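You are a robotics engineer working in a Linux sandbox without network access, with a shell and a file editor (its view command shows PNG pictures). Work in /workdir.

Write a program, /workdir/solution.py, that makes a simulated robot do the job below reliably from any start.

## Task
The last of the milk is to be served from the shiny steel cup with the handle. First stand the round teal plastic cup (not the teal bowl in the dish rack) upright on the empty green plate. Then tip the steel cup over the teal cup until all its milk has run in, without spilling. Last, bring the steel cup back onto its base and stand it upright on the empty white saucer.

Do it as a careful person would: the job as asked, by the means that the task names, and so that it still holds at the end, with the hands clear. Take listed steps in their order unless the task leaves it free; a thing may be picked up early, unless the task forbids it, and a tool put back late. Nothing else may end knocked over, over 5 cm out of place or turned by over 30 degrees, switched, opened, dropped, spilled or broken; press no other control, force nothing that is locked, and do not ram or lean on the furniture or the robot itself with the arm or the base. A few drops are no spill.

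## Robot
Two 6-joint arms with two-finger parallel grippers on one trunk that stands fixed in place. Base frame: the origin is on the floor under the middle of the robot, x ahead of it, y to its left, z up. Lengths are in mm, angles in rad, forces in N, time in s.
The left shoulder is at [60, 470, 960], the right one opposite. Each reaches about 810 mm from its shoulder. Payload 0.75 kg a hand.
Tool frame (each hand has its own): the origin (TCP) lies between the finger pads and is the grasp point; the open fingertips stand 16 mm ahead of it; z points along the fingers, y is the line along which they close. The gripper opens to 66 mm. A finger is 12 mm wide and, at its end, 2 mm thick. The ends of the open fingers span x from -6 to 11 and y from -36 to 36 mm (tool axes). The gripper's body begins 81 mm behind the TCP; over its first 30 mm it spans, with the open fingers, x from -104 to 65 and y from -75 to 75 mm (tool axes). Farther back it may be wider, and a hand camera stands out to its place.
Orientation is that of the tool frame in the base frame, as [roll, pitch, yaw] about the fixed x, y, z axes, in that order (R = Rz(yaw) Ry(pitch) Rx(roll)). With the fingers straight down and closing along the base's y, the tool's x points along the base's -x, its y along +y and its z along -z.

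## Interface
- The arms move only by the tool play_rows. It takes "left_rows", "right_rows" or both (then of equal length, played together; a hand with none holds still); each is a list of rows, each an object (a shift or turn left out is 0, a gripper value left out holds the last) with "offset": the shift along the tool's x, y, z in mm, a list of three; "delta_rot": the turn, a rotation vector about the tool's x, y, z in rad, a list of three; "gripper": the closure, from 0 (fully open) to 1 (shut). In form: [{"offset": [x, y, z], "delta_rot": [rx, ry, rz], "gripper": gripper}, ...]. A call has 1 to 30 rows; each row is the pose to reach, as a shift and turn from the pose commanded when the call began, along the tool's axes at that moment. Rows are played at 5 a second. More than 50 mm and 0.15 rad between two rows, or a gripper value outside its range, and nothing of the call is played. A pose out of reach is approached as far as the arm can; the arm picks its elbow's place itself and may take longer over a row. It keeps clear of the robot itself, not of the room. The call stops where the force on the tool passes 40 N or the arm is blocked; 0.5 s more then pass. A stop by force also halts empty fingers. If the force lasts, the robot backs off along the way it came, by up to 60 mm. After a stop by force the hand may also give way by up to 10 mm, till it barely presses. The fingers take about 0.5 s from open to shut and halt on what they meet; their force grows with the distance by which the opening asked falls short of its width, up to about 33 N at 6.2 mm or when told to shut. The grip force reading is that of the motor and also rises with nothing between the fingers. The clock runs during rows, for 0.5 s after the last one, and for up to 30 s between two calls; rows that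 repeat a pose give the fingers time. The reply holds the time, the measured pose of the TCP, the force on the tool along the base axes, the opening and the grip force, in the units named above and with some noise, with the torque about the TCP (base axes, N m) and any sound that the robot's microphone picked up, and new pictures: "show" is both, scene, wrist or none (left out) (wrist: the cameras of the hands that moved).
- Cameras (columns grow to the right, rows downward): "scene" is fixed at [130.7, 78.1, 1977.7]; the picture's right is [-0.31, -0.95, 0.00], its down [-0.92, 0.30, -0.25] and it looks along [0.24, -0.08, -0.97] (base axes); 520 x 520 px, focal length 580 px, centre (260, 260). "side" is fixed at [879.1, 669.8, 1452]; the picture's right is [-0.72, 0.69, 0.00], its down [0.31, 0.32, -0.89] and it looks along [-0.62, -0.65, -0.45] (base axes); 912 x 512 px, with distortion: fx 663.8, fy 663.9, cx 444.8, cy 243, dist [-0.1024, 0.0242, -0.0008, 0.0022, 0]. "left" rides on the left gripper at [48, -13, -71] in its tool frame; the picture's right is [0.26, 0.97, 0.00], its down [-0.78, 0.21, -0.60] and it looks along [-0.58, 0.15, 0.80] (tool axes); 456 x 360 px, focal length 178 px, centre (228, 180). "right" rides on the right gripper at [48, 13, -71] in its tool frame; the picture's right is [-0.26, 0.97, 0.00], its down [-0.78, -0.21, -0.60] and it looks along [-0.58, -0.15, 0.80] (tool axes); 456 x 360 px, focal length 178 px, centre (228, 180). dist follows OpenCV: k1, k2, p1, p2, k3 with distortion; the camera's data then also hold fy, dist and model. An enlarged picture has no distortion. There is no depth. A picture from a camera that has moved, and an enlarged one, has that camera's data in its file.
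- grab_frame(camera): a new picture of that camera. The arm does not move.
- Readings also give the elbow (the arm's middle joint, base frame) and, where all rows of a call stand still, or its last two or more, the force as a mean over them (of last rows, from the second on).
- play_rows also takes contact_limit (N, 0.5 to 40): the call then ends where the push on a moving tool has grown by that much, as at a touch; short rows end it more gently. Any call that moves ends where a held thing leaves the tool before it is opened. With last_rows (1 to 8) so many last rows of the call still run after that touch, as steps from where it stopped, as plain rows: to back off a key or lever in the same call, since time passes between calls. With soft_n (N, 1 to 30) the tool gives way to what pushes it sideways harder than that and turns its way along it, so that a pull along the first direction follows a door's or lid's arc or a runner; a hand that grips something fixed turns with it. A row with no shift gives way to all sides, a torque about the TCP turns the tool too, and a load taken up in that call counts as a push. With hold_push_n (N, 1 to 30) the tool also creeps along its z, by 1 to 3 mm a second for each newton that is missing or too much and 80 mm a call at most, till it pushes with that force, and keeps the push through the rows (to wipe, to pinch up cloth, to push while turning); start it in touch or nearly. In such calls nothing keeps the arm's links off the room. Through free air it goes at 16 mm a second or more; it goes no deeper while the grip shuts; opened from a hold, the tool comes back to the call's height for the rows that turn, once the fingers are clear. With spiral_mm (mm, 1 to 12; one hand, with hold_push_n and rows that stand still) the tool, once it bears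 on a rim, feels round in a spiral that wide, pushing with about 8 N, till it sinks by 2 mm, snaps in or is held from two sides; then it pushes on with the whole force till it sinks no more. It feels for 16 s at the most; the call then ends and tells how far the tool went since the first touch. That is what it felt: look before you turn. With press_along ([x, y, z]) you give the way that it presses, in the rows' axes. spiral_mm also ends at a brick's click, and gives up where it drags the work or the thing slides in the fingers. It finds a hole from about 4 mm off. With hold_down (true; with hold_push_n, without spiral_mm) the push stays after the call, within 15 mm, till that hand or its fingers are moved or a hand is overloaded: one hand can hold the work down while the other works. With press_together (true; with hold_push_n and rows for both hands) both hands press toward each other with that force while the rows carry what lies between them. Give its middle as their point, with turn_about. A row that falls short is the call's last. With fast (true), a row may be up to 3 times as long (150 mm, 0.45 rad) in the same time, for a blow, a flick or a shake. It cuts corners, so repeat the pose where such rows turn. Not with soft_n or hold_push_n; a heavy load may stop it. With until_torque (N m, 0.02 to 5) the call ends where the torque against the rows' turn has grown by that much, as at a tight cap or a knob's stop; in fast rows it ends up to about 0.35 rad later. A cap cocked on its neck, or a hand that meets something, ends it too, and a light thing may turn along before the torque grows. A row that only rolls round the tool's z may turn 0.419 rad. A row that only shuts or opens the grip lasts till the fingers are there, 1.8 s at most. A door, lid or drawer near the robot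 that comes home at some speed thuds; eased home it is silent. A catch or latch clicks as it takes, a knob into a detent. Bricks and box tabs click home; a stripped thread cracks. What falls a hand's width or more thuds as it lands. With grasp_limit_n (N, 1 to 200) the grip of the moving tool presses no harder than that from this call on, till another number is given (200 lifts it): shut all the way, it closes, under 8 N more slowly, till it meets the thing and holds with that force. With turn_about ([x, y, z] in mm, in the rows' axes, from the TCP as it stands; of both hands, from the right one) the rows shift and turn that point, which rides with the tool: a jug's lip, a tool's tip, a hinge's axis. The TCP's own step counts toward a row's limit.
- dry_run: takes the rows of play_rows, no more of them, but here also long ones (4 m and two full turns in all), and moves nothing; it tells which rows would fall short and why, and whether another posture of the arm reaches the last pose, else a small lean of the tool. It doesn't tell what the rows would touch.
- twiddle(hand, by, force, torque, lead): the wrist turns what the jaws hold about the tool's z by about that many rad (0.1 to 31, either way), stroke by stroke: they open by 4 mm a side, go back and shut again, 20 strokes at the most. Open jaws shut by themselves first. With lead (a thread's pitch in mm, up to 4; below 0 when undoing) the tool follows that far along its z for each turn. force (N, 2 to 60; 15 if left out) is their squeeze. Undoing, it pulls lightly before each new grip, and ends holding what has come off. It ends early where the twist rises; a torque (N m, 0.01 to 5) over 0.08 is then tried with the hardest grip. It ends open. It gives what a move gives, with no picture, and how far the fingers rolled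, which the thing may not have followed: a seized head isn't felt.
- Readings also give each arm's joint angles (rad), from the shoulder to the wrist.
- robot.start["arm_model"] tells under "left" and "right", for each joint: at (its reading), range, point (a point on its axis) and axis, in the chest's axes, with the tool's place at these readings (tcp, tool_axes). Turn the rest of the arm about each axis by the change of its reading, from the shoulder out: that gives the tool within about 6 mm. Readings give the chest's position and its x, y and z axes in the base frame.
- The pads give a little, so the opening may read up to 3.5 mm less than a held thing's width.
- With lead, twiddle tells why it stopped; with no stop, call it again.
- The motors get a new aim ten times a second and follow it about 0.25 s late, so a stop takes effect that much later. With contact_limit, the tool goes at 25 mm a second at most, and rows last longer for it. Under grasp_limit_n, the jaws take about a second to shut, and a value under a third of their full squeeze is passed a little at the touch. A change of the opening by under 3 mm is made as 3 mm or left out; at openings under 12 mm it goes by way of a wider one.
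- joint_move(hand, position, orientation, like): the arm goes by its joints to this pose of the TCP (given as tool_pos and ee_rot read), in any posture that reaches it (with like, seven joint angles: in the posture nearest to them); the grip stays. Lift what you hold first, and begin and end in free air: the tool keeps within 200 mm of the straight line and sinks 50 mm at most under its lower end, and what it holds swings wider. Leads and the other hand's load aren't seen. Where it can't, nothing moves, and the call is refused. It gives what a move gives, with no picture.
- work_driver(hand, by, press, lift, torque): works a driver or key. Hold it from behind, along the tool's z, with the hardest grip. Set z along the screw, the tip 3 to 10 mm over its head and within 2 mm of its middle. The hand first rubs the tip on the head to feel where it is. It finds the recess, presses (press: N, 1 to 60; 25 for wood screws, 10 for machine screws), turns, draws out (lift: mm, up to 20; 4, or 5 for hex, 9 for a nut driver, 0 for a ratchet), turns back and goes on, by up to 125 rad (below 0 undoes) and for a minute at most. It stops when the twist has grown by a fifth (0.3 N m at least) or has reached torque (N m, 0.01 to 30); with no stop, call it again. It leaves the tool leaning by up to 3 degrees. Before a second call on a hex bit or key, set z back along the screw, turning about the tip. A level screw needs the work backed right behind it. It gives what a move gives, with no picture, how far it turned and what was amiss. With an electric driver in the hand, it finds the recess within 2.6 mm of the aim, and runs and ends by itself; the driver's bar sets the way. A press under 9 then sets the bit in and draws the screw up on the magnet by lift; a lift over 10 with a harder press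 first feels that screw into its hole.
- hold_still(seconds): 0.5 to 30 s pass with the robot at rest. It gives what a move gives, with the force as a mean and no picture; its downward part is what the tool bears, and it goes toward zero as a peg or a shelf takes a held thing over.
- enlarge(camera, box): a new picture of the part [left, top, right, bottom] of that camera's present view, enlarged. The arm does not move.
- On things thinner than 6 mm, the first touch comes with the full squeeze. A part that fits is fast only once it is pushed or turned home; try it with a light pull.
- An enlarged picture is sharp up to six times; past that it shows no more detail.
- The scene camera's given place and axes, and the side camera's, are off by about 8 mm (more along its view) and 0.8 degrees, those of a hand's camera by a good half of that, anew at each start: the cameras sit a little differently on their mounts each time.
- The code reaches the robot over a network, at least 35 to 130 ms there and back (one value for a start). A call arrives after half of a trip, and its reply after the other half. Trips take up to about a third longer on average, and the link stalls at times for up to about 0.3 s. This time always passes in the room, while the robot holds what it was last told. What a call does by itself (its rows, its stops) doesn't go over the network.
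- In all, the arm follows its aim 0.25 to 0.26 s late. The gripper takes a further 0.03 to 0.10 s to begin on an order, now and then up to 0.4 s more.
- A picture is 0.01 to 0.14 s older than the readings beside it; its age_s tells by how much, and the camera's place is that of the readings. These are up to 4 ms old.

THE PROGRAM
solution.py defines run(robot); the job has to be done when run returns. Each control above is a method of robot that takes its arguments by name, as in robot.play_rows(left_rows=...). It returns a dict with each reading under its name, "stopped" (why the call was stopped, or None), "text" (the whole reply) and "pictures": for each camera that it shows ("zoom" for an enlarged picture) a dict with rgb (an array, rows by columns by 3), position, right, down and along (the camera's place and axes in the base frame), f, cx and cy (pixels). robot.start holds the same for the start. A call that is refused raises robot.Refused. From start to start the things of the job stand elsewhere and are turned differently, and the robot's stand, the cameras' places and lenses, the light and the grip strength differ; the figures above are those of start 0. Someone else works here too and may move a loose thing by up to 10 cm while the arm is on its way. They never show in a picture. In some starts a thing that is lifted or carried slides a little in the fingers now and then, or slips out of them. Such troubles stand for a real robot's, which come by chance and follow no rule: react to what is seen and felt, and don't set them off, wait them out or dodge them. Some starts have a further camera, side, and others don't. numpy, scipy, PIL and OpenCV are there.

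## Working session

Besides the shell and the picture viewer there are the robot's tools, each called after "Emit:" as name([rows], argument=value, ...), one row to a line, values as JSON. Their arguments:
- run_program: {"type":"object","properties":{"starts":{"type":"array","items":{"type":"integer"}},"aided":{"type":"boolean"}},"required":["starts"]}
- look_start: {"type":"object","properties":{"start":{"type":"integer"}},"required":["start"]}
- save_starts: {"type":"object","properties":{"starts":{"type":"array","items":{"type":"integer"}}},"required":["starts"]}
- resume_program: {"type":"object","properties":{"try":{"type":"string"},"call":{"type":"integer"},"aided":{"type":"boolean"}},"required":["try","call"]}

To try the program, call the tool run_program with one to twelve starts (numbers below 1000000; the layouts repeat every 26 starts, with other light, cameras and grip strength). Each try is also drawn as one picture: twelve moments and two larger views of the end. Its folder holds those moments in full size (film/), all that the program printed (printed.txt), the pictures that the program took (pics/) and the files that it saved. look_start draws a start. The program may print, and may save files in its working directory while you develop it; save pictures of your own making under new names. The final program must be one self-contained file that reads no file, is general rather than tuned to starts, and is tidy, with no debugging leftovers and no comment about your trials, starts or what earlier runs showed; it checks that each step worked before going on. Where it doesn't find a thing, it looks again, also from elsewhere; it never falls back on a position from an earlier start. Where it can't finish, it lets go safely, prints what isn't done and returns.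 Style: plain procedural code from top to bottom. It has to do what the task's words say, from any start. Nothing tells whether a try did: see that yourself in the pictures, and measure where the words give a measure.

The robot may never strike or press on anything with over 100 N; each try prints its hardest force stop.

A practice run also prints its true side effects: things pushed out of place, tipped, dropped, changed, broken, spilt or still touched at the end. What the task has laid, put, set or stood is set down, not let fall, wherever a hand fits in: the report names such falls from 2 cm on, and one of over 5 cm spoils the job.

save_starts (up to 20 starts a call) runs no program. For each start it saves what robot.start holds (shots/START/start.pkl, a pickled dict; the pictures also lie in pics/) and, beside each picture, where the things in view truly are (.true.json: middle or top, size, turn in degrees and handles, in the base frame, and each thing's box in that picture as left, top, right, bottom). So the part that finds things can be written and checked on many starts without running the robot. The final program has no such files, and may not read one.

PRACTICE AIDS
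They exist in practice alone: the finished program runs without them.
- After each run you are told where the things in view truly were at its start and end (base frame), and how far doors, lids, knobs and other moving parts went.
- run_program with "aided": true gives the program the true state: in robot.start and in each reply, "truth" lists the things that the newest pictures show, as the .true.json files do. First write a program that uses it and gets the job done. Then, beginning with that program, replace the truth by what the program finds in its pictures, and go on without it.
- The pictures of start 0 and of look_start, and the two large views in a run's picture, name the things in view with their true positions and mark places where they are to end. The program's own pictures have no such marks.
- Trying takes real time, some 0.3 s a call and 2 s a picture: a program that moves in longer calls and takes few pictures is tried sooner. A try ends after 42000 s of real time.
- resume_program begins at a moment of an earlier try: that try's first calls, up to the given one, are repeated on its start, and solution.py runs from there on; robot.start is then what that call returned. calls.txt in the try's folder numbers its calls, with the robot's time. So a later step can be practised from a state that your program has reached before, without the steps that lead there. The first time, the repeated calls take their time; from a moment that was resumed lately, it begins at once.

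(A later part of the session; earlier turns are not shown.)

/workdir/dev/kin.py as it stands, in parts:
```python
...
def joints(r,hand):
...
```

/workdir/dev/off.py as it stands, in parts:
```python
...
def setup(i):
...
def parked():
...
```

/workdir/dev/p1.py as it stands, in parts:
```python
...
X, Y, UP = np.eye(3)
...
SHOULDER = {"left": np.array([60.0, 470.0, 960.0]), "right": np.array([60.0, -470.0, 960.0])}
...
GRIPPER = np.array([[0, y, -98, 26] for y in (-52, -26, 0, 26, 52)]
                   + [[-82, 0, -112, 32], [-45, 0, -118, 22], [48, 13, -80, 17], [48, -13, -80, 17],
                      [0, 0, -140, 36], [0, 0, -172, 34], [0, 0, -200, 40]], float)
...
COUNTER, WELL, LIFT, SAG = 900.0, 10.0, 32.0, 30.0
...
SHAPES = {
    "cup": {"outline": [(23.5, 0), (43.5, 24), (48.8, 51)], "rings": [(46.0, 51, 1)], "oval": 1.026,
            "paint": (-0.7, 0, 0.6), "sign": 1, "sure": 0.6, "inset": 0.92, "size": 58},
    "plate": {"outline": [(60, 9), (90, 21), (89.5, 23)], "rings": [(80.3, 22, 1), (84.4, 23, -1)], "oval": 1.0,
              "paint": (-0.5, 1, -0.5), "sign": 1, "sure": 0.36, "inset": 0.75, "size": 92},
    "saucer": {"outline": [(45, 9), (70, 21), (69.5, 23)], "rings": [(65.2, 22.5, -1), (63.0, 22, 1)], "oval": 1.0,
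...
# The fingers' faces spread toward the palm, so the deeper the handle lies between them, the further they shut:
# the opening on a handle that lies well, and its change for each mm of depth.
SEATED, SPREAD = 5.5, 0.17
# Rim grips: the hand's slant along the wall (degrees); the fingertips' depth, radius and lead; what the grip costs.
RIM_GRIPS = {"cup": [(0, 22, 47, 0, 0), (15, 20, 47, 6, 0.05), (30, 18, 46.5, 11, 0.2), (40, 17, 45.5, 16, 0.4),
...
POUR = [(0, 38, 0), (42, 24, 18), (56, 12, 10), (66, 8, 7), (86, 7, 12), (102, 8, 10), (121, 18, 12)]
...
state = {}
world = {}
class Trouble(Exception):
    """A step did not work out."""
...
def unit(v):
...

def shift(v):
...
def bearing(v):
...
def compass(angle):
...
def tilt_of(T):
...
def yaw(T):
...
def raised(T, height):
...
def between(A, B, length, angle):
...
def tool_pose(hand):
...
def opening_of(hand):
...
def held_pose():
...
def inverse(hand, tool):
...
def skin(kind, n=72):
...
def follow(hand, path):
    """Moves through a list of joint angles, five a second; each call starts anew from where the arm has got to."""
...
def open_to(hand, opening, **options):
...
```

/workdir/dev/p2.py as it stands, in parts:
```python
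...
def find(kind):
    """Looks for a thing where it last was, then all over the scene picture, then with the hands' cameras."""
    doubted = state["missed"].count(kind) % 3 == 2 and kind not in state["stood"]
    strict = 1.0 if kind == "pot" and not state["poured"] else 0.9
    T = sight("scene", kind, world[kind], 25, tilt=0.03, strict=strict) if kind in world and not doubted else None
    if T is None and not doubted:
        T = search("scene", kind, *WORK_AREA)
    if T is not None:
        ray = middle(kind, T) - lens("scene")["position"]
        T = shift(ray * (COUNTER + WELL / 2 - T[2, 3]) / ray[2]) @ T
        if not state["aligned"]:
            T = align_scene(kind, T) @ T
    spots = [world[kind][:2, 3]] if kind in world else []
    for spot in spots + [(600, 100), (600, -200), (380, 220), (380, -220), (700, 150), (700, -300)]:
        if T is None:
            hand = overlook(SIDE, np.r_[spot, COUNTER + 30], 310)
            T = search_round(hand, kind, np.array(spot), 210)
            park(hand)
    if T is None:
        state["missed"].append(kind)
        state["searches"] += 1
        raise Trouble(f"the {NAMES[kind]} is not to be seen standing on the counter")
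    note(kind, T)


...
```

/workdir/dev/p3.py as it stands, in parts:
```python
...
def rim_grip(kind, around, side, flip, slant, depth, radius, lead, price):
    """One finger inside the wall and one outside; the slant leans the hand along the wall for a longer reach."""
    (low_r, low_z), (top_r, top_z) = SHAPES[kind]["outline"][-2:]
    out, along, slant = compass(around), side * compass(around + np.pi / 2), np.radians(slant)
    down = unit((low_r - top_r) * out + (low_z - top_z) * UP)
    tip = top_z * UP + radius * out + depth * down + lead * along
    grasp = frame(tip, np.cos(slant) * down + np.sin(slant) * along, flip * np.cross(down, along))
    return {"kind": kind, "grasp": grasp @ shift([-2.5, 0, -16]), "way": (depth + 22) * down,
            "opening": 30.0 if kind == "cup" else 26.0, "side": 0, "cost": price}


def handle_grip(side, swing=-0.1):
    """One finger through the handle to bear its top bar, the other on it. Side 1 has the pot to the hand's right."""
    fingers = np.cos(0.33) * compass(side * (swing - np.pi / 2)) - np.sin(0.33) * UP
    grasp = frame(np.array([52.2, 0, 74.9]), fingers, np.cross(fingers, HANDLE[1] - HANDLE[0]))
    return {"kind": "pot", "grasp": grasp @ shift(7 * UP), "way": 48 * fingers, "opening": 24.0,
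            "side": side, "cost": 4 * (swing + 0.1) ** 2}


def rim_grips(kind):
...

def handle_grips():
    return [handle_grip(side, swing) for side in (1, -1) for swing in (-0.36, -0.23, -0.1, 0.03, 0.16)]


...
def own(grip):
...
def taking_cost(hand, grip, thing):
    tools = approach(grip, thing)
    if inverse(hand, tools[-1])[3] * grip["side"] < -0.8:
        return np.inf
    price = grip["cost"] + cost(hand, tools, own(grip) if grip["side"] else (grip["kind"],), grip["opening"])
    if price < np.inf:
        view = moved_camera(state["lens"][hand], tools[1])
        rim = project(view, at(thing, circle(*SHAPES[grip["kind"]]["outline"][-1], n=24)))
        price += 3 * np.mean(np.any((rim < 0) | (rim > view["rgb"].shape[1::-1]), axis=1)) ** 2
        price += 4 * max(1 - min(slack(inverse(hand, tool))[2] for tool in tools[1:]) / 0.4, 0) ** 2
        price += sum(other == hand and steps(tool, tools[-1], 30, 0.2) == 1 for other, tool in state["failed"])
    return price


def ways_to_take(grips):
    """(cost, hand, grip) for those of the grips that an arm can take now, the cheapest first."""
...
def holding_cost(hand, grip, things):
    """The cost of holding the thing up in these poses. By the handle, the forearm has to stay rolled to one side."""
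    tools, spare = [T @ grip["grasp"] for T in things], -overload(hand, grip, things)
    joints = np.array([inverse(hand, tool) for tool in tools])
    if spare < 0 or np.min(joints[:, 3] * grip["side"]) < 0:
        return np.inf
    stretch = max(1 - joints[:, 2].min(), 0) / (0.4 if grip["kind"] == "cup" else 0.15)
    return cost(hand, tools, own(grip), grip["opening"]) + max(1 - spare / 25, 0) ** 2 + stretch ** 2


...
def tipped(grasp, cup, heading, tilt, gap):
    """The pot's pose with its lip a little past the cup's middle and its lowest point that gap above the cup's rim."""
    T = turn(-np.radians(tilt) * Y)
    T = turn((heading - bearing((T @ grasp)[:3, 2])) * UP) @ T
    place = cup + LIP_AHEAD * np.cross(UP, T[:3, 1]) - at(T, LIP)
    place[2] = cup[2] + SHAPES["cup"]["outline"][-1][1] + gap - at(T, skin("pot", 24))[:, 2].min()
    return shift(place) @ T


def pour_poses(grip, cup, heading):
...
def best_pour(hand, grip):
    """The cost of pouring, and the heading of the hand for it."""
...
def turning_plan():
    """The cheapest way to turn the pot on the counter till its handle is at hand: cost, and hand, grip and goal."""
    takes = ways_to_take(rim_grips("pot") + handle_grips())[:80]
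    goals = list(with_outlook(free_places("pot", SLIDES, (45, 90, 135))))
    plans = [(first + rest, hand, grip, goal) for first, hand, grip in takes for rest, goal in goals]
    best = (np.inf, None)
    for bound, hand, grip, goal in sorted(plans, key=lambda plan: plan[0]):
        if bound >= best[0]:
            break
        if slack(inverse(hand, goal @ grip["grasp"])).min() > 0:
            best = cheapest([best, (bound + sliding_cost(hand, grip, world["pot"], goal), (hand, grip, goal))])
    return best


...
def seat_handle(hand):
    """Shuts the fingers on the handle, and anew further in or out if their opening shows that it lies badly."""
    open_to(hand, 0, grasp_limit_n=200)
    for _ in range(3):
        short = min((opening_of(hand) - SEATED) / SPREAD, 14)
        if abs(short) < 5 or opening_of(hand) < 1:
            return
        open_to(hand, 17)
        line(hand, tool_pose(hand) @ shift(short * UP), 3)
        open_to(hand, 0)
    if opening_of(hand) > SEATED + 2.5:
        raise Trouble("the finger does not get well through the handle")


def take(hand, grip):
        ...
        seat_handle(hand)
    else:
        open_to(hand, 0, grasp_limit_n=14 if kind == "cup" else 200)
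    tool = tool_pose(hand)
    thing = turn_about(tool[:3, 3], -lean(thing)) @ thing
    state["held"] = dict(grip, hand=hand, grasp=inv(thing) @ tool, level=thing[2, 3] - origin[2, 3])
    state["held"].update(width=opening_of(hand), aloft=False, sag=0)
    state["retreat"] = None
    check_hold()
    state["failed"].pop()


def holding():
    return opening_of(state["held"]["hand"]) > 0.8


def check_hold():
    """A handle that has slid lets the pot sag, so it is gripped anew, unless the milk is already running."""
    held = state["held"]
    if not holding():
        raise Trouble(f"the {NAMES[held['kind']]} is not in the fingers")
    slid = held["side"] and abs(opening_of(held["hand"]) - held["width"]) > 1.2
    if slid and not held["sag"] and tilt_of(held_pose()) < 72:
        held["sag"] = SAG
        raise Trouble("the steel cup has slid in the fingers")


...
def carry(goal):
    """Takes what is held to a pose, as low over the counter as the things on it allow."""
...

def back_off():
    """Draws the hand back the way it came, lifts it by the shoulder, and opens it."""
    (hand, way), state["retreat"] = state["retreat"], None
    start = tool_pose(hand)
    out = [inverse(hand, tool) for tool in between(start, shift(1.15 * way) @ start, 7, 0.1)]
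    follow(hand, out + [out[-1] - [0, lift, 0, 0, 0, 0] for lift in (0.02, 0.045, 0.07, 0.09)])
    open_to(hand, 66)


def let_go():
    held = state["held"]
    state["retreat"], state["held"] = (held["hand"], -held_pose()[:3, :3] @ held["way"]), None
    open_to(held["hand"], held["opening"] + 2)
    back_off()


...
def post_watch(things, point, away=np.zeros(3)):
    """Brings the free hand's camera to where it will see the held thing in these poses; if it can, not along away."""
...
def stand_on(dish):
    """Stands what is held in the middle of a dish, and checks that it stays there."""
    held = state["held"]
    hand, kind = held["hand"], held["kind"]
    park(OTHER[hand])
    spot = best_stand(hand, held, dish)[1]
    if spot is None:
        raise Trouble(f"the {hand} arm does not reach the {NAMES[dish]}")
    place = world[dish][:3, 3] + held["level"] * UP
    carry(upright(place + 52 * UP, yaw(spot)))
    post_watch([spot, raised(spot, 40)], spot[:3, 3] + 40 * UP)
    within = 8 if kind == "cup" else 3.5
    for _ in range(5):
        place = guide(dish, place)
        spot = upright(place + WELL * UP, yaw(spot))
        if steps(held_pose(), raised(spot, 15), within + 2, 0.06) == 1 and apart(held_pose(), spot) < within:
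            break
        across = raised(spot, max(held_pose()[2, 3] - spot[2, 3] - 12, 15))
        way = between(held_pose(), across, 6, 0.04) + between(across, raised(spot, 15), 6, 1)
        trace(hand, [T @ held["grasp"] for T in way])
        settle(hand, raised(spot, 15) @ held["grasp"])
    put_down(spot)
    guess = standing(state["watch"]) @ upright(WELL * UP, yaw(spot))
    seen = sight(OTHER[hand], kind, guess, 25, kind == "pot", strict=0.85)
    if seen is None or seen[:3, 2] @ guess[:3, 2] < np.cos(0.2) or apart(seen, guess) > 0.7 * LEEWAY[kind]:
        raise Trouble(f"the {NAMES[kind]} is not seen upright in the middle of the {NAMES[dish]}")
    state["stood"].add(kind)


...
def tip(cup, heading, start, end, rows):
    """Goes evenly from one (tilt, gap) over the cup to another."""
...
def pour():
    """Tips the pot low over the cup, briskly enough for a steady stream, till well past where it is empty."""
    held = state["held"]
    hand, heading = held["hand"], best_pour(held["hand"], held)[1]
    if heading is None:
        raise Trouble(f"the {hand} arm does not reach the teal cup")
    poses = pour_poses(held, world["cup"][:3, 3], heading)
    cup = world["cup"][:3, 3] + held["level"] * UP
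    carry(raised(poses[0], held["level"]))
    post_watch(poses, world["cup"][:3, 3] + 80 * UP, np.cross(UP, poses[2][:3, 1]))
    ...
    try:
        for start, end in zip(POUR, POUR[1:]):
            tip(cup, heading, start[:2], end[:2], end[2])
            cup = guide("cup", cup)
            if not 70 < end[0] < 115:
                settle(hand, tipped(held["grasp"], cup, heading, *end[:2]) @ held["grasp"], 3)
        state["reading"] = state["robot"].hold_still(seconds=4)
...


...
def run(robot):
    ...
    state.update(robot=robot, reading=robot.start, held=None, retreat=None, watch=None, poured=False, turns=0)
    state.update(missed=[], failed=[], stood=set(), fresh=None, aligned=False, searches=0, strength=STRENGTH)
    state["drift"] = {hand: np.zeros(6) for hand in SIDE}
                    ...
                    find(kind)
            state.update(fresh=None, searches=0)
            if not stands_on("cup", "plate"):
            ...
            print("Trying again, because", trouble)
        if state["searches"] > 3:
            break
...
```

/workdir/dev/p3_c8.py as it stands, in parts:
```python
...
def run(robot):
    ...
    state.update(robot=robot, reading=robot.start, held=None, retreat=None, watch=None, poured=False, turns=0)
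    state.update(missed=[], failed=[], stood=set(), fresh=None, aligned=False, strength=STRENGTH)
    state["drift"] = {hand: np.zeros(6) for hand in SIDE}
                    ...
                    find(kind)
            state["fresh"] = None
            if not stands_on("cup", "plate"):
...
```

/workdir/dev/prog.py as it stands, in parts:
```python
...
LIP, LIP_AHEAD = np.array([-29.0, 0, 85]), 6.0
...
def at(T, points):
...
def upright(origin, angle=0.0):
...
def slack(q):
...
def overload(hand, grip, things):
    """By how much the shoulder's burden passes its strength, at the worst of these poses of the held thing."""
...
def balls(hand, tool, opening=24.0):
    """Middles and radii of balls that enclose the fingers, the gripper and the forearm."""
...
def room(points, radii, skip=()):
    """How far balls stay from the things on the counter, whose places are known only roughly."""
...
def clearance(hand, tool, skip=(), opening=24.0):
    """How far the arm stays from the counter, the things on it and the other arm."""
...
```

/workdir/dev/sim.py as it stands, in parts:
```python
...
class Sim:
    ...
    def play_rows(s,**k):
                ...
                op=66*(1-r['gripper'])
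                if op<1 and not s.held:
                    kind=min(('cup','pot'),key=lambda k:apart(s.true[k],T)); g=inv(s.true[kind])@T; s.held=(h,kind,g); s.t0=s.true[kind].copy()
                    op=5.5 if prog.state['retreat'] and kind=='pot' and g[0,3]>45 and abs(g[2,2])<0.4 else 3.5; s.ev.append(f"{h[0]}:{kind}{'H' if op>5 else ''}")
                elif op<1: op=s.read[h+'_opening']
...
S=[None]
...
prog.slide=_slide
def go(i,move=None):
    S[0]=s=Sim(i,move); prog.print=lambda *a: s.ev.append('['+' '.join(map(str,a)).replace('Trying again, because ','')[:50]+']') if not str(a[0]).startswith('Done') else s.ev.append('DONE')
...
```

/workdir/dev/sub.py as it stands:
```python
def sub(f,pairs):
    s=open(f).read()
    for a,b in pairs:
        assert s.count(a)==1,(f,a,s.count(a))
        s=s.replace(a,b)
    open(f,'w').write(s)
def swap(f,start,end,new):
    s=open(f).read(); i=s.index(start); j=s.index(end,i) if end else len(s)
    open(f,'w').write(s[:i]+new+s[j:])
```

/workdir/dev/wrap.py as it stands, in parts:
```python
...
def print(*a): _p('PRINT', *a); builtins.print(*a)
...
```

```bash
cd /workdir && export OMP_NUM_THREADS=1 PYTHONPATH=$PYTHONPATH:dev && cp dev/p1.py dev/p1_c9.py && cp dev/p2.py dev/p2_c9.py && cp dev/p3.py dev/p3_c9.py && cat dev/mk.sh dev/off.py && python3 - <<'E'
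import re
s=open('dev/sim.py').read()
if '_tk=' not in s:
    s=s.replace("def go(i,move=None):","""_tk=prog.take
def _take(h,g):
    T=world[g['kind']]; q=np.degrees(inverse(h,T@g['grasp']))
    S[0].ev.append(f"<p{np.degrees(np.arcsin(-g['grasp'][2,2])):.0f} e{q[2]:.0f} w{q[4]:.0f}"+(f" rel{(np.degrees(yaw(T)-bearing(T[:3,3]-SHOULDER[h]))+180)%360-180:.0f} d{np.linalg.norm((T[:3,3]-SHOULDER[h])[:2]):.0f}>" if g['kind']=='pot' else '>'))
    _tk(h,g)
prog.take=_take
def go(i,move=None):""")
    open('dev/sim.py','w').write(s)
E
python3 dev/sim.py "range(26)" | sed 's/cpu.*slack//'
```

```text
#!/bin/bash
# usage: mk.sh PEEK VERBOSE
cd /workdir
cat dev/p1.py dev/p2.py dev/p3.py > dev/prog.py
( cat dev/prog.py; echo; echo "_PEEK=${1:-0}; _VERBOSE=${2:-0}"; cat dev/wrap.py ) > solution.py
python3 -c "import ast;ast.parse(open('solution.py').read())"
import sys,json,pickle,time
sys.path.insert(0,'dev')
import numpy as np
import prog as P
from prog import *
TN={'cup':'plastic cup','plate':'bread plate','saucer':'saucer','pot':'milk pot'}
def true_pose(kind,things):
    t=[t for t in things if t['name']==TN[kind]]
    if not t: return None
    t=t[0]
    if kind=='pot':
        a=np.radians(t['yaw']+180); c=np.array(t['centre'])-18*compass(a)
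    else: a=np.radians(t['yaw']); c=np.array(t['centre'],float)
    c[2]=t['foot_top_z'][0]
    return upright(c,a)
def things_of(i):
    out={}
    import glob
    for f in sorted(glob.glob(f'shots/{i}/pics/*.true.json')):
        for t in json.load(open(f))['things']: out.setdefault(t['name'],t)
    return list(out.values())
def fake(hand,tool):
    state['reading'][hand+'_tool_pos']=tool[:3,3].copy()
    state['reading'][hand+'_ee_rot']=Rotation.from_matrix(tool[:3,:3]).as_euler('xyz')
def setup(i):
    s=pickle.load(open(f'shots/{i}/start.pkl','rb'))
    state.update(reading=dict(s),held=None,poured=False,turns=0,missed=[],failed=[],fresh=None,strength=STRENGTH,drift={h:np.zeros(6) for h in SIDE})
    state['lens']={h:moved_camera(s['pictures'][h],inv(tool_pose(h))) for h in SIDE}; state['lens']['scene']=s['pictures']['scene']
    th=things_of(i); world.clear()
    for k in TN: world[k]=true_pose(k,th)
    return s,th
def parked():
    for h in SIDE: fake(h,shift([300,SIDE[h]*470,1160])@pointing(0,1.2))
class Fake:
    def __init__(s,start): s.start=start
    def grab_frame(s,camera): return {'pictures':{camera:dict(s.start['pictures'][camera])}}
    def enlarge(s,camera,box):
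        p=s.start['pictures'][camera]; H,W=p['rgb'].shape[:2]; l,t,r,b=box
        k=min(W/(r-l),H/(b-t),6); cx,cy=(l+r)/2,(t+b)/2
        M=np.array([[k,0,W/2-k*cx],[0,k,H/2-k*cy]])
        return {'pictures':{'zoom':dict(p,rgb=cv2.warpAffine(p['rgb'],M,(W,H),flags=cv2.INTER_CUBIC),f=p['f']*k,cx=W/2+k*(p['cx']-cx),cy=H/2+k*(p['cy']-cy))}}
def overlay(pic,kind,T,handle=True,k=1,guess=None):
    im=cv2.resize(pic['rgb'][:,:,::-1],None,fx=k,fy=k,interpolation=cv2.INTER_CUBIC)
    if 'mask' in pic:
        m=cv2.resize(pic['mask'].astype(np.float32),None,fx=k,fy=k)<0.5; im[m]=im[m]*0.6+np.array([60,0,60])
    for TT,col in ((guess,(255,128,0)),(T,(0,0,255))):
        if TT is None: continue
        e=all_edges(kind,TT,pic,handle); U=project(pic,laid_out(e,TT,pic)[0])
        for u in ((U+0.5)*k-0.5)[::(1 if TT is T else 3)]:
            if np.all(np.abs(u)<9999): cv2.circle(im,(int(u[0]*16),int(u[1]*16)),14,col,-1,cv2.LINE_AA,4)
    return im

def load(d):
    import glob
    L=pickle.load(open(sorted(glob.glob(f'runs/{d}' if glob.glob(f'runs/{d}') else f'runs/{d}*'))[0]+'/log.pkl','rb'))
    for e in L:
        p=e['pic']
        if p['rgb'].ndim<3: p['rgb']=cv2.imdecode(p['rgb'],1); 
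        if 'mask' in p: p['mask']=(cv2.imdecode(p['mask'],0) if min(p['mask'].shape+(1,)[:2-p['mask'].ndim])==1 else p['mask']).astype(np.float32)
    return L
 0 185s  0.16@4 <p71 e84 w63> r:cup <p60 e61 w61 rel56 d595> l:pot(2,60) <p19 e107 w27 rel116 d593> l:potH DONE
 1 183s  0.18@4 <p58 e55 w55> r:cup <p52 e52 w54 rel25 d644> l:pot(136,84) <p19 e118 w32 rel118 d546> l:potH DONE
 2 180s  0.18@4 <p58 e56 w56> r:cup <p52 e55 w53 rel11 d639> l:pot(92,-48) <p19 e82 w28 rel-128 d685> r:potH DONE
 3 183s  0.03@4 <p71 e56 w74> r:cup <p52 e61 w46 rel91 d628> r:pot(2,24) <p19 e99 w24 rel115 d626> r:potH DONE
 4 151s  0.00@4 <p71 e66 w64> r:cup <p19 e65 w61 rel162 d684> r:potH pull15 DONE
 5 176s  0.12@4 <p71 e73 w60> r:cup <p38 e55 w34 rel-58 d688> l:pot(92,-60) <p19 e102 w23 rel-113 d613> l:potH DONE
 6 152s  0.02@4 <p39 e51 w39> r:cup <p19 e120 w30 rel122 d546> l:potH DONE
 7 187s  -0.02@4 <p71 e60 w66> r:cup <p52 e62 w60 rel23 d610> r:pot(2,84) <p19 e103 w19 rel107 d608> r:potH DONE
 8 193s  0.03@2 <p58 e60 w64> r:cup <p44 e54 w57 rel5 d647> r:pot(136,120) <p19 e110 w26 rel113 d581> r:potH DONE
 9 151s  0.05@4 <p71 e59 w66> r:cup <p19 e98 w43 rel139 d615> r:potH DONE
10 220s  -0.11@4 <p71 e62 w74> r:cup <p19 e76 w77 rel-162 d603> l:potH pull2(2,48) <p19 e79 w60 rel147 d640> r:potH [the right arm does not reach the white saucer](2,0) <p19 e106 w25 rel-114 d599> l:potH DONE
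11 187s  -0.06@4 <p71 e64 w72> r:cup <p38 e38 w39 rel-86 d715> l:pot(92,-36) <p19 e98 w29 rel-120 d627> l:potH DONE
12 184s  0.06@0 <p71 e55 w69> r:cup <p60 e68 w67 rel22 d565> l:pot(2,96) <p19 e116 w25 rel118 d564> l:potH DONE
13 183s  -0.10@4 <p71 e97 w52> r:cup <p44 e50 w54 rel11 d662> l:pot(92,96) <p19 e110 w24 rel111 d582> l:potH DONE
14 151s  -0.04@4 <p71 e67 w63> r:cup <p19 e98 w17 rel107 d627> l:potH DONE
15 150s  -0.05@4 <p49 e61 w45> r:cup <p19 e96 w52 rel-147 d604> l:potH DONE
16 186s  0.05@4 <p71 e61 w69> r:cup <p52 e56 w51 rel-45 d638> r:pot(48,-72) <p19 e107 w28 rel-117 d591> r:potH DONE
17 153s  0.00@4 <p71 e57 w67> r:cup <p19 e70 w35 rel134 d712> r:potH pull15 DONE
18 157s  -0.11@4 <p71 e65 w65> r:cup <p19 e92 w16 rel-108 d648> l:potH DONE
19 250s  -0.05@4 <p71 e61 w65> r:cup <p44 e56 w39 rel13 d664> l:pot(47,-48) <p19 e78 w30 rel-123 d689> r:potH [the right arm does not reach the white saucer](141,-60) <p60 e63 w61 rel-174 d591> r:pot(46,-36) <p19 e79 w24 rel-118 d690> l:potH DONE
20 192s  -0.03@4 <p71 e60 w82> r:cup <p44 e49 w53 rel106 d645> l:pot(47,96) <p19 e79 w15 rel111 d694> r:potH DONE
21 227s  -0.00@4 <p71 e72 w61> r:cup <p52 e56 w56 rel-3 d633> r:pot(137,-96) <p19 e120 w26 rel-109 d538> r:potH [the right arm does not reach the white saucer](43,-84) <p19 e91 w91 rel170 d505> r:potH DONE
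22 171s  0.05@4 <p49 e59 w49> r:cup <p52 e57 w47 rel88 d638> l:pot(2,24) <p19 e96 w20 rel112 d637> l:potH DONE
23 147s  0.06@4 <p71 e69 w65> r:cup <p19 e73 w46 rel-143 d691> l:potH DONE
24 182s  0.00@4 <p49 e50 w47> r:cup <p60 e65 w62 rel49 d582> l:pot(3,60) <p19 e110 w22 rel109 d581> l:potH DONE
25 249s  -0.03@4 <p58 e58 w59> r:cup <p52 e59 w51 rel12 d633> l:pot(47,-36) <p19 e81 w23 rel-117 d685> r:potH [the right arm does not reach the white saucer](139,-72) <p60 e64 w64 rel179 d582> r:pot(2,-36) <p19 e79 w29 rel-122 d687> l:potH DONE
```

```bash
cd /workdir && export OMP_NUM_THREADS=1 PYTHONPATH=$PYTHONPATH:dev && grep '#' runs/047_start62/out.txt | grep "find\|closer" | cut -c1-170 | sed -n '8,24p'; cat > dev/t62.py <<'E'
from off import *
np.set_printoptions(precision=2,suppress=True,linewidth=200)
setup(10); parked()
world['cup']=upright([355,-200,910]); world['plate']=upright([352,-199,900]); world['pot']=upright([475,19,900],np.radians(151))
for sw in (-0.36,-0.23,-0.1,0.03,0.16):
    g=handle_grip(1,sw); print(sw, round(taking_cost('right',g,world['pot']),2), np.round(best_pour('right',g)[0],2))
    cup=world['cup'][:3,3]
    for d in np.arange(16,95,8):
        hd=bearing(cup-SHOULDER['right'])+np.radians(d); things=pour_poses(g,cup,hd); tools=[T@g['grasp'] for T in things]
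        J=np.array([inverse('right',t) for t in tools])
        if sw in (-0.36,0.16): print('   ',d,slack(J).min(0),'minq4',J[:,3].min().round(2),'clear',round(min(clearance('right',t,own(g)) for t in tools)),'ov',round(overload('right',g,things)),round(holding_cost('right',g,things),2))
E
python3 dev/t62.py
```

```text
[  90.8 c71]   #29 closer_look right pot 0.72 [470.7  30.7 897.2] yaw 154 lean [0.1 0. ] moved [ 5.   3.1 -2.8] true [468.6  23. ] foot 900.0 yaw 150 tilt 0
[  96.4 c73]   #30 closer_look right pot 0.68 [474.   15.  895.6] yaw 152 lean [-2.   1.6] moved [  3.3 -15.7  -1.6] true [468.6  23. ] foot 900.0 yaw 150 tilt 0
[  98.5 c75]   #31 closer_look right pot 0.60 [475.5  15.6 895.3] yaw 151 lean [-2.4  0.5] moved [ 1.5  0.5 -0.3] true [468.6  23. ] foot 900.0 yaw 150 tilt 0
[ 103.6 c78]   #32 closer_look right pot 0.66 [474.7  17.5 896.1] yaw 151 lean [-1.3  0.6] moved [-0.8  1.9  0.8] true [468.6  23. ] foot 900.0 yaw 150 tilt 0
[ 123.5 c95]   #37 find scene plate 0.99 [ 350.7 -189.5  913.4] yaw 0 lean [0.1 0. ] moved [-1.8  2.6 13.4] true [ 356. -194.] foot 900.0 yaw -153 tilt 0
[ 123.5 c96]   #38 find scene saucer 0.96 [313.4 216.2 912.8] yaw 0 lean [-0.1  0.1] moved [-1.4 -0.5 12.8] true [320. 210.] foot 900.0 yaw 97 tilt 0
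[ 123.5 c97]   #39 find scene cup 0.94 [ 349.6 -185.3  943.4] yaw 29 lean [-1.5 -0.1] moved [-8.  12.5 33.4] true [ 359. -196.] foot 909.0 yaw -135 tilt 0
[ 123.5 c98]   #40 find scene pot 0.68 [468.8  26.3 899.3] yaw 156 lean [-0.7  0.3] moved [-7.9  5.1 -0.7] true [469.6  22. ] foot 900.0 yaw 157 tilt 0
[ 130.2 c100]   #41 closer_look right pot 0.69 [471.8  29.7 897.7] yaw 161 lean [-0.1  0.1] moved [ 4.9  2.8 -2.3] true [469.6  22. ] foot 900.0 yaw 157 tilt 0
[ 135.1 c102]   #42 closer_look right pot 0.64 [475.4  15.8 897.2] yaw 160 lean [-1.3  2. ] moved [  3.6 -13.9  -0.5] true [469.6  22. ] foot 900.0 yaw 157 tilt 0
[ 137.2 c104]   #43 closer_look right pot 0.64 [477.5  17.1 896.7] yaw 159 lean [-2.2  0.7] moved [ 2.   1.3 -0.6] true [469.6  22. ] foot 900.0 yaw 157 tilt 0
[ 140.8 c107]   #44 closer_look right pot 0.64 [475.9  16.1 897.7] yaw 159 lean [-2.3  0.7] moved [-1.6 -1.   1.1] true [469.6  22. ] foot 900.0 yaw 157 tilt 0
[ 159.9 c124]   #49 find scene plate 0.99 [ 350.7 -189.5  913.3] yaw 0 lean [0. 0.] moved [-1.8  2.6 13.3] true [ 356. -194.] foot 900.0 yaw -153 tilt 0
[ 159.9 c125]   #50 find scene saucer 0.96 [313.4 216.2 912.8] yaw 0 lean [-0.1  0.1] moved [-1.3 -0.5 12.8] true [320. 210.] foot 900.0 yaw 97 tilt 0
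[ 159.9 c126]   #51 find scene cup 0.95 [ 348.8 -184.1  947.2] yaw 34 lean [-1.1 -0.3] moved [-9.2 13.5 37.2] true [ 359. -196.] foot 909.0 yaw -135 tilt 0
[ 159.9 c127]   #52 find scene pot 0.69 [469.9  24.9 898.5] yaw 169 lean [-0.6  0.3] moved [-8.1  3.7 -1.5] true [470.5  21. ] foot 900.0 yaw 167 tilt 0
[ 166.3 c129]   #53 closer_look right pot 0.69 [473.1  30.2 896.1] yaw 171 lean [-1.1 -0.7] moved [ 5.3  4.6 -3.9] true [470.5  21. ] foot 900.0 yaw 167 tilt 0
-0.36 inf 0.0
    16 [0.85 0.58 0.07 0.73 0.02 1.51] minq4 0.66 clear 42 ov -283 1.4
    24 [0.98 0.58 0.07 0.92 0.3  1.71] minq4 0.98 clear 42 ov -269 0.5
    32 [1.09 0.63 0.1  1.06 0.53 1.65] minq4 1.1 clear 42 ov -253 0.35
    40 [1.18 0.69 0.15 1.18 0.72 1.61] minq4 1.14 clear 42 ov -234 0.15
    48 [1.26 0.78 0.22 1.28 0.69 1.57] minq4 1.15 clear 43 ov -215 0.01
    56 [1.31 0.85 0.31 1.36 0.58 1.54] minq4 1.13 clear 43 ov -196 0.0
    64 [1.34 0.88 0.4  1.43 0.47 1.51] minq4 1.1 clear 43 ov -176 0.0
    72 [1.35 0.8  0.51 1.48 0.36 1.48] minq4 1.07 clear 43 ov -157 0.0
    80 [1.36 0.72 0.63 1.53 0.25 1.46] minq4 1.03 clear 43 ov -139 0.0
    88 [1.34 0.64 0.75 1.56 0.14 1.43] minq4 0.98 clear 43 ov -121 0.19
-0.23 inf 0.0
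-0.1 inf 0.13
0.03 0.66 inf
0.16 0.61 inf
    16 [ 0.8   0.72  0.    0.25 -0.02  2.18] minq4 2.1 clear -4 ov -241 inf
    24 [0.92 0.71 0.05 0.5  0.21 2.08] minq4 1.72 clear -4 ov -231 inf
    32 [1.04 0.72 0.12 0.68 0.44 1.99] minq4 1.59 clear -4 ov -218 inf
    40 [1.14 0.76 0.19 0.81 0.45 1.9 ] minq4 1.5 clear -4 ov -204 inf
    48 [1.23 0.81 0.25 0.92 0.39 1.82] minq4 1.42 clear -4 ov -189 inf
    56 [1.3  0.77 0.31 1.01 0.32 1.75] minq4 1.35 clear -4 ov -173 inf
    64 [1.35 0.71 0.38 1.09 0.24 1.67] minq4 1.28 clear -4 ov -157 inf
    72 [1.37 0.65 0.47 1.15 0.16 1.6 ] minq4 1.21 clear -4 ov -141 inf
    80 [1.36 0.58 0.56 1.2  0.08 1.53] minq4 1.14 clear -4 ov -126 inf
    88 [ 1.33  0.52  0.66  1.23 -0.    1.46] minq4 1.08 clear -4 ov -111 inf
```

```bash
cd /workdir && export OMP_NUM_THREADS=1 PYTHONPATH=$PYTHONPATH:dev && cat > dev/t62b.py <<'E'
from off import *
np.set_printoptions(precision=0,suppress=True,linewidth=200)
setup(10); parked()
world['cup']=upright([355,-200,910]); world['plate']=upright([352,-199,900]); world['pot']=upright([475,19,900],np.radians(151))
cup=world['cup'][:3,3]; hd=bearing(cup-SHOULDER['right'])+np.radians(56)
for sw in (-0.36,-0.23,-0.1,0.03,0.16,0.3):
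    g=handle_grip(1,sw); print(sw)
    for tilt,gap in ((66,8),(86,7),(102,8),(112,13),(121,18)):
        T=tipped(g['grasp'],cup,hd,tilt,gap); p,r=balls('right',T@g['grasp'])
        low=np.argmin(p[:,2]-r)
        print('   ',tilt,'plate',round(room(p,r,('cup','pot','handle','saucer'))),'cup',round(room(p,r,('plate','pot','handle','saucer'))),'lowest',low,round((p[:,2]-r)[low]-900),'dist',round(np.linalg.norm(p[low,:2]-cup[:2])),'lip',round(at(T,LIP)[2]-961))
E
python3 dev/t62b.py
```

```text
-0.36
    66 plate 111 cup 90 lowest 11 133 dist 118 lip 50
    86 plate 74 cup 63 lowest 11 95 dist 124 lip 23
    102 plate 51 cup 51 lowest 11 70 dist 128 lip 11
    112 plate 46 cup 50 lowest 11 63 dist 130 lip 14
    121 plate 43 cup 49 lowest 11 59 dist 131 lip 19
-0.23
    66 plate 96 cup 75 lowest 11 118 dist 114 lip 50
    86 plate 58 cup 49 lowest 11 80 dist 118 lip 23
    102 plate 36 cup 38 lowest 11 56 dist 121 lip 11
    112 plate 31 cup 37 lowest 11 51 dist 122 lip 14
    121 plate 29 cup 37 lowest 11 48 dist 122 lip 19
-0.1
    66 plate 81 cup 59 lowest 11 103 dist 108 lip 50
    86 plate 43 cup 34 lowest 11 65 dist 111 lip 23
    102 plate 21 cup 26 lowest 11 42 dist 112 lip 11
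    112 plate 17 cup 25 lowest 11 39 dist 112 lip 14
    121 plate 16 cup 24 lowest 11 38 dist 111 lip 19
0.03
    66 plate 67 cup 44 lowest 11 90 dist 101 lip 50
    86 plate 29 cup 19 lowest 11 52 dist 102 lip 23
    102 plate 7 cup 14 lowest 11 30 dist 101 lip 11
    112 plate 4 cup 13 lowest 11 27 dist 100 lip 14
    121 plate 5 cup 12 lowest 11 28 dist 99 lip 19
0.16
    66 plate 55 cup 29 lowest 11 78 dist 92 lip 50
    86 plate 16 cup 5 lowest 11 39 dist 91 lip 23
    102 plate -4 cup 2 lowest 11 19 dist 89 lip 11
    112 plate -5 cup 0 lowest 11 18 dist 88 lip 14
    121 plate -4 cup -1 lowest 11 19 dist 86 lip 19
0.3
    66 plate 43 cup 13 lowest 11 66 dist 81 lip 50
    86 plate 5 cup -10 lowest 11 28 dist 78 lip 23
    102 plate -14 cup -13 lowest 11 9 dist 75 lip 11
    112 plate -15 cup -15 lowest 11 8 dist 73 lip 14
    121 plate -12 cup -16 lowest 11 11 dist 71 lip 19
```

```bash
cd /workdir && export OMP_NUM_THREADS=1 PYTHONPATH=$PYTHONPATH:dev && cat > /tmp/e1.py <<'E'
from sub import sub
sub('dev/p3.py',[
('''            "opening": 30.0 if kind == "cup" else 26.0, "side": 0, "cost": price}''',
 '''            "opening": 30.0 if kind == "cup" else 26.0, "side": 0, "roll": 0, "cost": price}'''),
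('''def handle_grip(side, swing=-0.1):
    """One finger through the handle to bear its top bar, the other on it. Side 1 has the pot to the hand's right."""
    fingers = np.cos(0.33) * compass(side * (swing - np.pi / 2)) - np.sin(0.33) * UP
''','''def handle_grip(side, swing=-0.1, pitch=POURING_PITCH):
    """One finger through the handle to bear its top bar, the other on it. Side 1 has the pot to the hand's right."""
    fingers = np.cos(pitch) * compass(side * (swing - np.pi / 2)) - np.sin(pitch) * UP
'''),
('''            "side": side, "cost": 4 * (swing + 0.1) ** 2}''',
 '''            "side": side, "roll": side * (pitch == POURING_PITCH), "cost": 4 * (swing + 0.1) ** 2}'''),
('''def handle_grips():
    return [handle_grip(side, swing) for side in (1, -1) for swing in (-0.36, -0.23, -0.1, 0.03, 0.16)]''',
'''def handle_grips(pitches=(POURING_PITCH,)):
    return [handle_grip(side, swing, pitch)
            for side in (1, -1) for swing in (-0.36, -0.23, -0.1, 0.03) for pitch in pitches]'''),
('''    if inverse(hand, tools[-1])[3] * grip["side"] < -0.8:''','''    if inverse(hand, tools[-1])[3] * grip["roll"] < -0.8:'''),
('''    """The cost of holding the thing up in these poses. By the handle, the forearm has to stay rolled to one side."""''',
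 '''    """The cost of holding the thing up in these poses. To pour, the forearm has to stay rolled to one side."""'''),
('''np.min(joints[:, 3] * grip["side"]) < 0:''','''np.min(joints[:, 3] * grip["roll"]) < 0:'''),
('''    """The pot's pose with its lip a little past the cup's middle and its lowest point that gap above the cup's rim."""
''','''    """The pot's pose with its lip just past the cup's middle, that gap over its rim, and the gripper off the plate."""
'''),
('''    place[2] = cup[2] + SHAPES["cup"]["outline"][-1][1] + gap - at(T, skin("pot", 24))[:, 2].min()
''','''    place[2] = cup[2] + max(SHAPES["cup"]["outline"][-1][1] + gap - at(T, skin("pot", 24))[:, 2].min(),
                            27 - np.min(at(T @ grasp, GRIPPER[:, :3])[:, 2] - GRIPPER[:, 3]))
'''),
('''    takes = ways_to_take(rim_grips("pot") + handle_grips())[:80]''',
 '''    takes = ways_to_take(rim_grips("pot") + handle_grips(TURNING_PITCHES))[:80]'''),
('''    check_hold()
    state["failed"].pop()
''','''    check_hold()
'''),
('''    """A handle that has slid lets the pot sag, so it is gripped anew, unless the milk is already running."""''',
 '''    """A handle that has slid may let the pot sag. It is gripped anew if the milk has not yet begun to run."""'''),
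('''    slid = held["side"] and abs(opening_of(held["hand"]) - held["width"]) > 1.2
    if slid and not held["sag"] and tilt_of(held_pose()) < 72:
        held["sag"] = SAG
        raise Trouble("the steel cup has slid in the fingers")
''','''    if held["side"] and not held["sag"] and abs(opening_of(held["hand"]) - held["width"]) > 1.2:
        held["sag"] = SAG
        if not state["poured"] and tilt_of(held_pose()) < 72:
            raise Trouble("the steel cup has slid in the fingers")
'''),
('''def back_off():
    """Draws the hand back the way it came, lifts it by the shoulder, and opens it."""
    (hand, way), state["retreat"] = state["retreat"], None
    start = tool_pose(hand)
    out = [inverse(hand, tool) for tool in between(start, shift(1.15 * way) @ start, 7, 0.1)]
    follow(hand, out + [out[-1] - [0, lift, 0, 0, 0, 0] for lift in (0.02, 0.045, 0.07, 0.09)])
    open_to(hand, 66)


def let_go():
    held = state["held"]
    state["retreat"], state["held"] = (held["hand"], -held_pose()[:3, :3] @ held["way"]), None
    open_to(held["hand"], held["opening"] + 2)
    back_off()
''','''def straight(hand, way):
    """The joint angles that take the tool along a way without turning it."""
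    start = tool_pose(hand)
    return [inverse(hand, tool) for tool in between(start, shift(way) @ start, 6, 0.1)]


def back_off():
    """Draws the hand back the way it came, lifts it by the shoulder, and opens it."""
    (hand, way), state["retreat"] = state["retreat"], None
    out = straight(hand, 1.15 * way)
    follow(hand, out + [out[-1] - [0, lift, 0, 0, 0, 0] for lift in (0.02, 0.045, 0.07, 0.09)])
    open_to(hand, 66)


def let_go():
    """A finger deep in the handle would jam if opened wide, so it is drawn part way out first, and felt to be free."""
    held = state["held"]
    hand, way = held["hand"], -held_pose()[:3, :3] @ held["way"]
    state["retreat"], state["held"] = (hand, way), None
    if held["side"]:
        deep = np.clip((SEATED - opening_of(hand)) / SPREAD + 9, 2, 26)
        for opening, stretch in ((16, deep * unit(way)), (held["opening"], 0.9 * way)):
            open_to(hand, opening)
            follow(hand, straight(hand, stretch))
        state["retreat"] = (hand, 0.1 * way)
        open_to(hand, 0)
        if opening_of(hand) > EMPTY:
            state["retreat"], state["held"] = None, dict(held, aloft=True, sag=SAG)
            raise Trouble("the steel cup still hangs on the finger")
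    else:
        open_to(hand, held["opening"] + 2)
    back_off()
'''),
('''    return opening_of(state["held"]["hand"]) > 0.8''','''    return opening_of(state["held"]["hand"]) > EMPTY'''),
('''        if abs(short) < 5 or opening_of(hand) < 1:''','''        if abs(short) < 5 or opening_of(hand) < EMPTY:'''),
('''    carry(upright(place + 52 * UP, yaw(spot)))
    post_watch([spot, raised(spot, 40)], spot[:3, 3] + 40 * UP)''',
'''    carry(upright(place + (52 + held["sag"] / 2) * UP, yaw(spot)))
    post_watch([spot, raised(spot, 40 + held["sag"] / 2)], spot[:3, 3] + 40 * UP)'''),
('''        for start, end in zip(POUR, POUR[1:]):
            tip(''','''        for start, end in zip(POUR, POUR[1:]):
            poses = pour_poses(held, world["cup"][:3, 3], heading)
            if start[0] < 70 and min(clearance(hand, T @ held["grasp"], own(held)) for T in poses) < 0:
                raise Trouble("the steel cup has turned in the fingers")
            tip('''),
(''', aligned=False, searches=0, strength''',''', aligned=False, strength'''),
('''            state.update(fresh=None, searches=0)''','''            state["fresh"] = None'''),
('''        if state["searches"] > 3:''','''        if len(state["missed"]) > 11:'''),
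])
sub('dev/p2.py',[('''        state["searches"] += 1
''','')])
sub('dev/p1.py',[('''# the opening on a handle that lies well, and its change for each mm of depth.
SEATED, SPREAD = 5.5, 0.17
''','''# the opening on a handle that lies well, its change for each mm of depth, and the opening on nothing.
SEATED, SPREAD, EMPTY = 5.5, 0.17, 0.8
# How steeply the fingers go through the handle: to pour, and where the pot is only to be turned.
POURING_PITCH, TURNING_PITCHES = 0.33, (0.33, 0.6, 0.85)
''')])
E
python3 /tmp/e1.py && dev/mk.sh 1 0 && sed -i 's/abs(g\[2,2\])<0.4/abs(g[2,2])<0.8/' dev/sim.py && python3 - <<'E'
s=open('/workdir/dev/sim.py').read()
s=s.replace("if op<1 and not s.held:","if op<1 and not s.held and not getattr(s,'armed',0): op=0\n                elif op<1 and not s.held:\n                    s.armed=0")
s=s.replace("    _tk(h,g)","    S[0].armed=1; _tk(h,g)")
open('/workdir/dev/sim.py','w').write(s)
E
python3 dev/sim.py "range(26)" | sed 's/cpu.*slack//'
```

```text
 0 194s  0.16@4 <p71 e84 w63> r:cup <p49 e54 w63 rel56 d595> l:potH pull2(2,72) <p19 e104 w39 rel128 d593> l:potH DONE
 1 188s  0.18@4 <p58 e55 w55> r:cup <p52 e52 w54 rel25 d644> l:pot(136,84) <p19 e118 w32 rel118 d546> l:potH DONE
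 2 184s  0.18@4 <p58 e56 w56> r:cup <p52 e55 w53 rel11 d639> l:pot(92,-48) <p19 e82 w28 rel-128 d685> r:potH DONE
 3 189s  0.03@4 <p71 e56 w74> r:cup <p49 e70 w38 rel91 d628> r:potH pull2(2,24) <p19 e99 w24 rel115 d626> r:potH DONE
 4 155s  0.00@4 <p71 e66 w64> r:cup <p19 e65 w61 rel162 d684> r:potH pull15 DONE
 5 180s  0.12@4 <p71 e73 w60> r:cup <p38 e55 w34 rel-58 d688> l:pot(92,-60) <p19 e102 w23 rel-113 d613> l:potH DONE
 6 156s  0.02@4 <p39 e51 w39> r:cup <p19 e120 w30 rel122 d546> l:potH DONE
 7 190s  0.05@4 <p71 e60 w66> r:cup <p52 e62 w60 rel23 d610> r:pot(2,84) <p19 e102 w24 rel107 d608> r:potH DONE
 8 197s  0.03@2 <p58 e60 w64> r:cup <p44 e54 w57 rel5 d647> r:pot(136,120) <p19 e110 w26 rel113 d581> r:potH DONE
 9 155s  0.05@4 <p71 e59 w66> r:cup <p19 e98 w43 rel139 d615> r:potH DONE
10 197s  -0.11@4 <p71 e62 w74> r:cup <p19 e93 w15 rel99 d640> r:potH [the right arm does not reach the white saucer](2,12) <p19 e89 w64 rel-150 d601> l:potH DONE
11 190s  -0.06@4 <p71 e64 w72> r:cup <p34 e47 w30 rel-86 d715> l:potH pull47(47,-36) <p19 e77 w24 rel-118 d695> l:potH DONE
12 189s  0.06@0 <p71 e55 w69> r:cup <p60 e68 w67 rel22 d565> l:pot(2,96) <p19 e116 w25 rel118 d564> l:potH DONE
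13 187s  -0.10@4 <p71 e97 w52> r:cup <p44 e50 w54 rel11 d662> l:pot(92,96) <p19 e110 w24 rel111 d582> l:potH DONE
14 156s  -0.04@4 <p71 e67 w63> r:cup <p19 e97 w23 rel107 d627> l:potH DONE
15 154s  -0.05@4 <p49 e61 w45> r:cup <p19 e96 w52 rel-147 d604> l:potH DONE
16 191s  0.05@4 <p71 e61 w69> r:cup <p52 e56 w51 rel-45 d638> r:pot(48,-72) <p19 e107 w28 rel-117 d591> r:potH DONE
17 157s  0.00@4 <p71 e57 w67> r:cup <p19 e70 w35 rel134 d712> r:potH pull15 DONE
18 163s  -0.11@4 <p71 e65 w65> r:cup <p19 e90 w23 rel-108 d648> l:potH DONE
19 261s  -0.05@4 <p71 e61 w65> r:cup <p44 e56 w39 rel13 d664> l:pot(47,-48) <p19 e78 w30 rel-123 d689> r:potH [the right arm does not reach the white saucer](141,-60) <p49 e62 w83 rel-174 d591> r:potH pull46(46,-36) <p19 e79 w24 rel-118 d690> l:potH DONE
20 195s  -0.03@4 <p71 e60 w82> r:cup <p44 e49 w53 rel106 d645> l:pot(47,96) <p19 e76 w23 rel111 d694> r:potH DONE
21 235s  -0.00@4 <p71 e72 w61> r:cup <p52 e56 w56 rel-3 d633> r:pot(137,-96) <p19 e119 w30 rel-109 d538> r:potH [the right arm does not reach the white saucer](2,-72) <p19 e91 w83 rel179 d538> r:potH DONE
22 180s  0.06@4 <p49 e59 w49> r:cup <p49 e64 w41 rel88 d638> l:potH pull2(2,36) <p19 e97 w25 rel124 d637> l:potH DONE
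23 151s  0.06@4 <p71 e69 w65> r:cup <p19 e73 w46 rel-143 d691> l:potH DONE
24 191s  0.00@4 <p49 e50 w47> r:cup <p49 e51 w68 rel49 d582> l:potH pull3(3,60) <p19 e110 w22 rel109 d581> l:potH DONE
25 266s  -0.03@4 <p58 e58 w59> r:cup <p34 e50 w32 rel-78 d698> r:potH pull2(2,-48) <p19 e78 w25 rel-126 d697> r:potH [the right arm does not reach the white saucer](139,-60) <p34 e58 w90 rel-177 d600> r:potH pull48(48,-36) <p19 e79 w29 rel-122 d686> l:potH DONE
```

```bash
cd /workdir && export OMP_NUM_THREADS=1 PYTHONPATH=$PYTHONPATH:dev && sed -i 's/0.33, (0.33, 0.6, 0.85)/0.33, (0.36, 0.6, 0.85)/' dev/p1.py && dev/mk.sh 1 0 && python3 dev/sim.py "[5,10,11,16,19,20,25]" | sed 's/cpu.*slack//'; cat dev/wraptest.py | head -30; python3 dev/wraptest.py 5 | tail -3
```

```text
 5 180s  0.12@4 <p71 e73 w60> r:cup <p38 e55 w34 rel-58 d688> l:pot(92,-60) <p19 e102 w23 rel-113 d613> l:potH DONE
10 197s  -0.11@4 <p71 e62 w74> r:cup <p19 e93 w15 rel99 d640> r:potH [the right arm does not reach the white saucer](2,12) <p19 e89 w64 rel-150 d601> l:potH DONE
11 190s  -0.06@4 <p71 e64 w72> r:cup <p34 e47 w30 rel-86 d715> l:potH pull47(47,-36) <p19 e77 w24 rel-118 d695> l:potH DONE
16 191s  0.05@4 <p71 e61 w69> r:cup <p52 e56 w51 rel-45 d638> r:pot(48,-72) <p19 e107 w28 rel-117 d591> r:potH DONE
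19 261s  -0.05@4 <p71 e61 w65> r:cup <p44 e56 w39 rel13 d664> l:pot(47,-48) <p19 e78 w30 rel-123 d689> r:potH [the right arm does not reach the white saucer](141,-60) <p49 e62 w83 rel-174 d591> r:potH pull46(46,-36) <p19 e79 w24 rel-118 d690> l:potH DONE
20 195s  -0.03@4 <p71 e60 w82> r:cup <p44 e49 w53 rel106 d645> l:pot(47,96) <p19 e76 w23 rel111 d694> r:potH DONE
25 266s  -0.03@4 <p58 e58 w59> r:cup <p34 e50 w32 rel-78 d698> r:potH pull2(2,-48) <p19 e78 w25 rel-126 d697> r:potH [the right arm does not reach the white saucer](139,-60) <p34 e58 w90 rel-177 d600> r:potH pull48(48,-36) <p19 e79 w29 rel-122 d686> l:potH DONE
# runs solution.py (with wrapper) on the kinematic stand-in
import sys,os,types
from sim import *
src=open('solution.py').read(); M=types.ModuleType('sol'); 
os.makedirs('/tmp/wt',exist_ok=True); s=Sim(int(sys.argv[1])); S[0]=s; os.chdir('/tmp/wt'); exec(compile(src,'solution.py','exec'),M.__dict__)
for n in ('order_for','calibrate','sight','search','still_there','milk_in_cup'):
    if hasattr(prog,n): setattr(M,n,getattr(prog,n) if n!='order_for' else (lambda h,q: M.forward(h,q)))
M._PEEK=0; s.read['text']=''
M.run(s); t=open('out.txt').read(); print('LOGERR' in t, t[-300:])
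[   0.0 c246] PRINT Not done: the teal cup does not stand on the green plate; the milk is not poured; the steel cup does not stand on the saucer
[   0.0 c246] end; pictures 0
```

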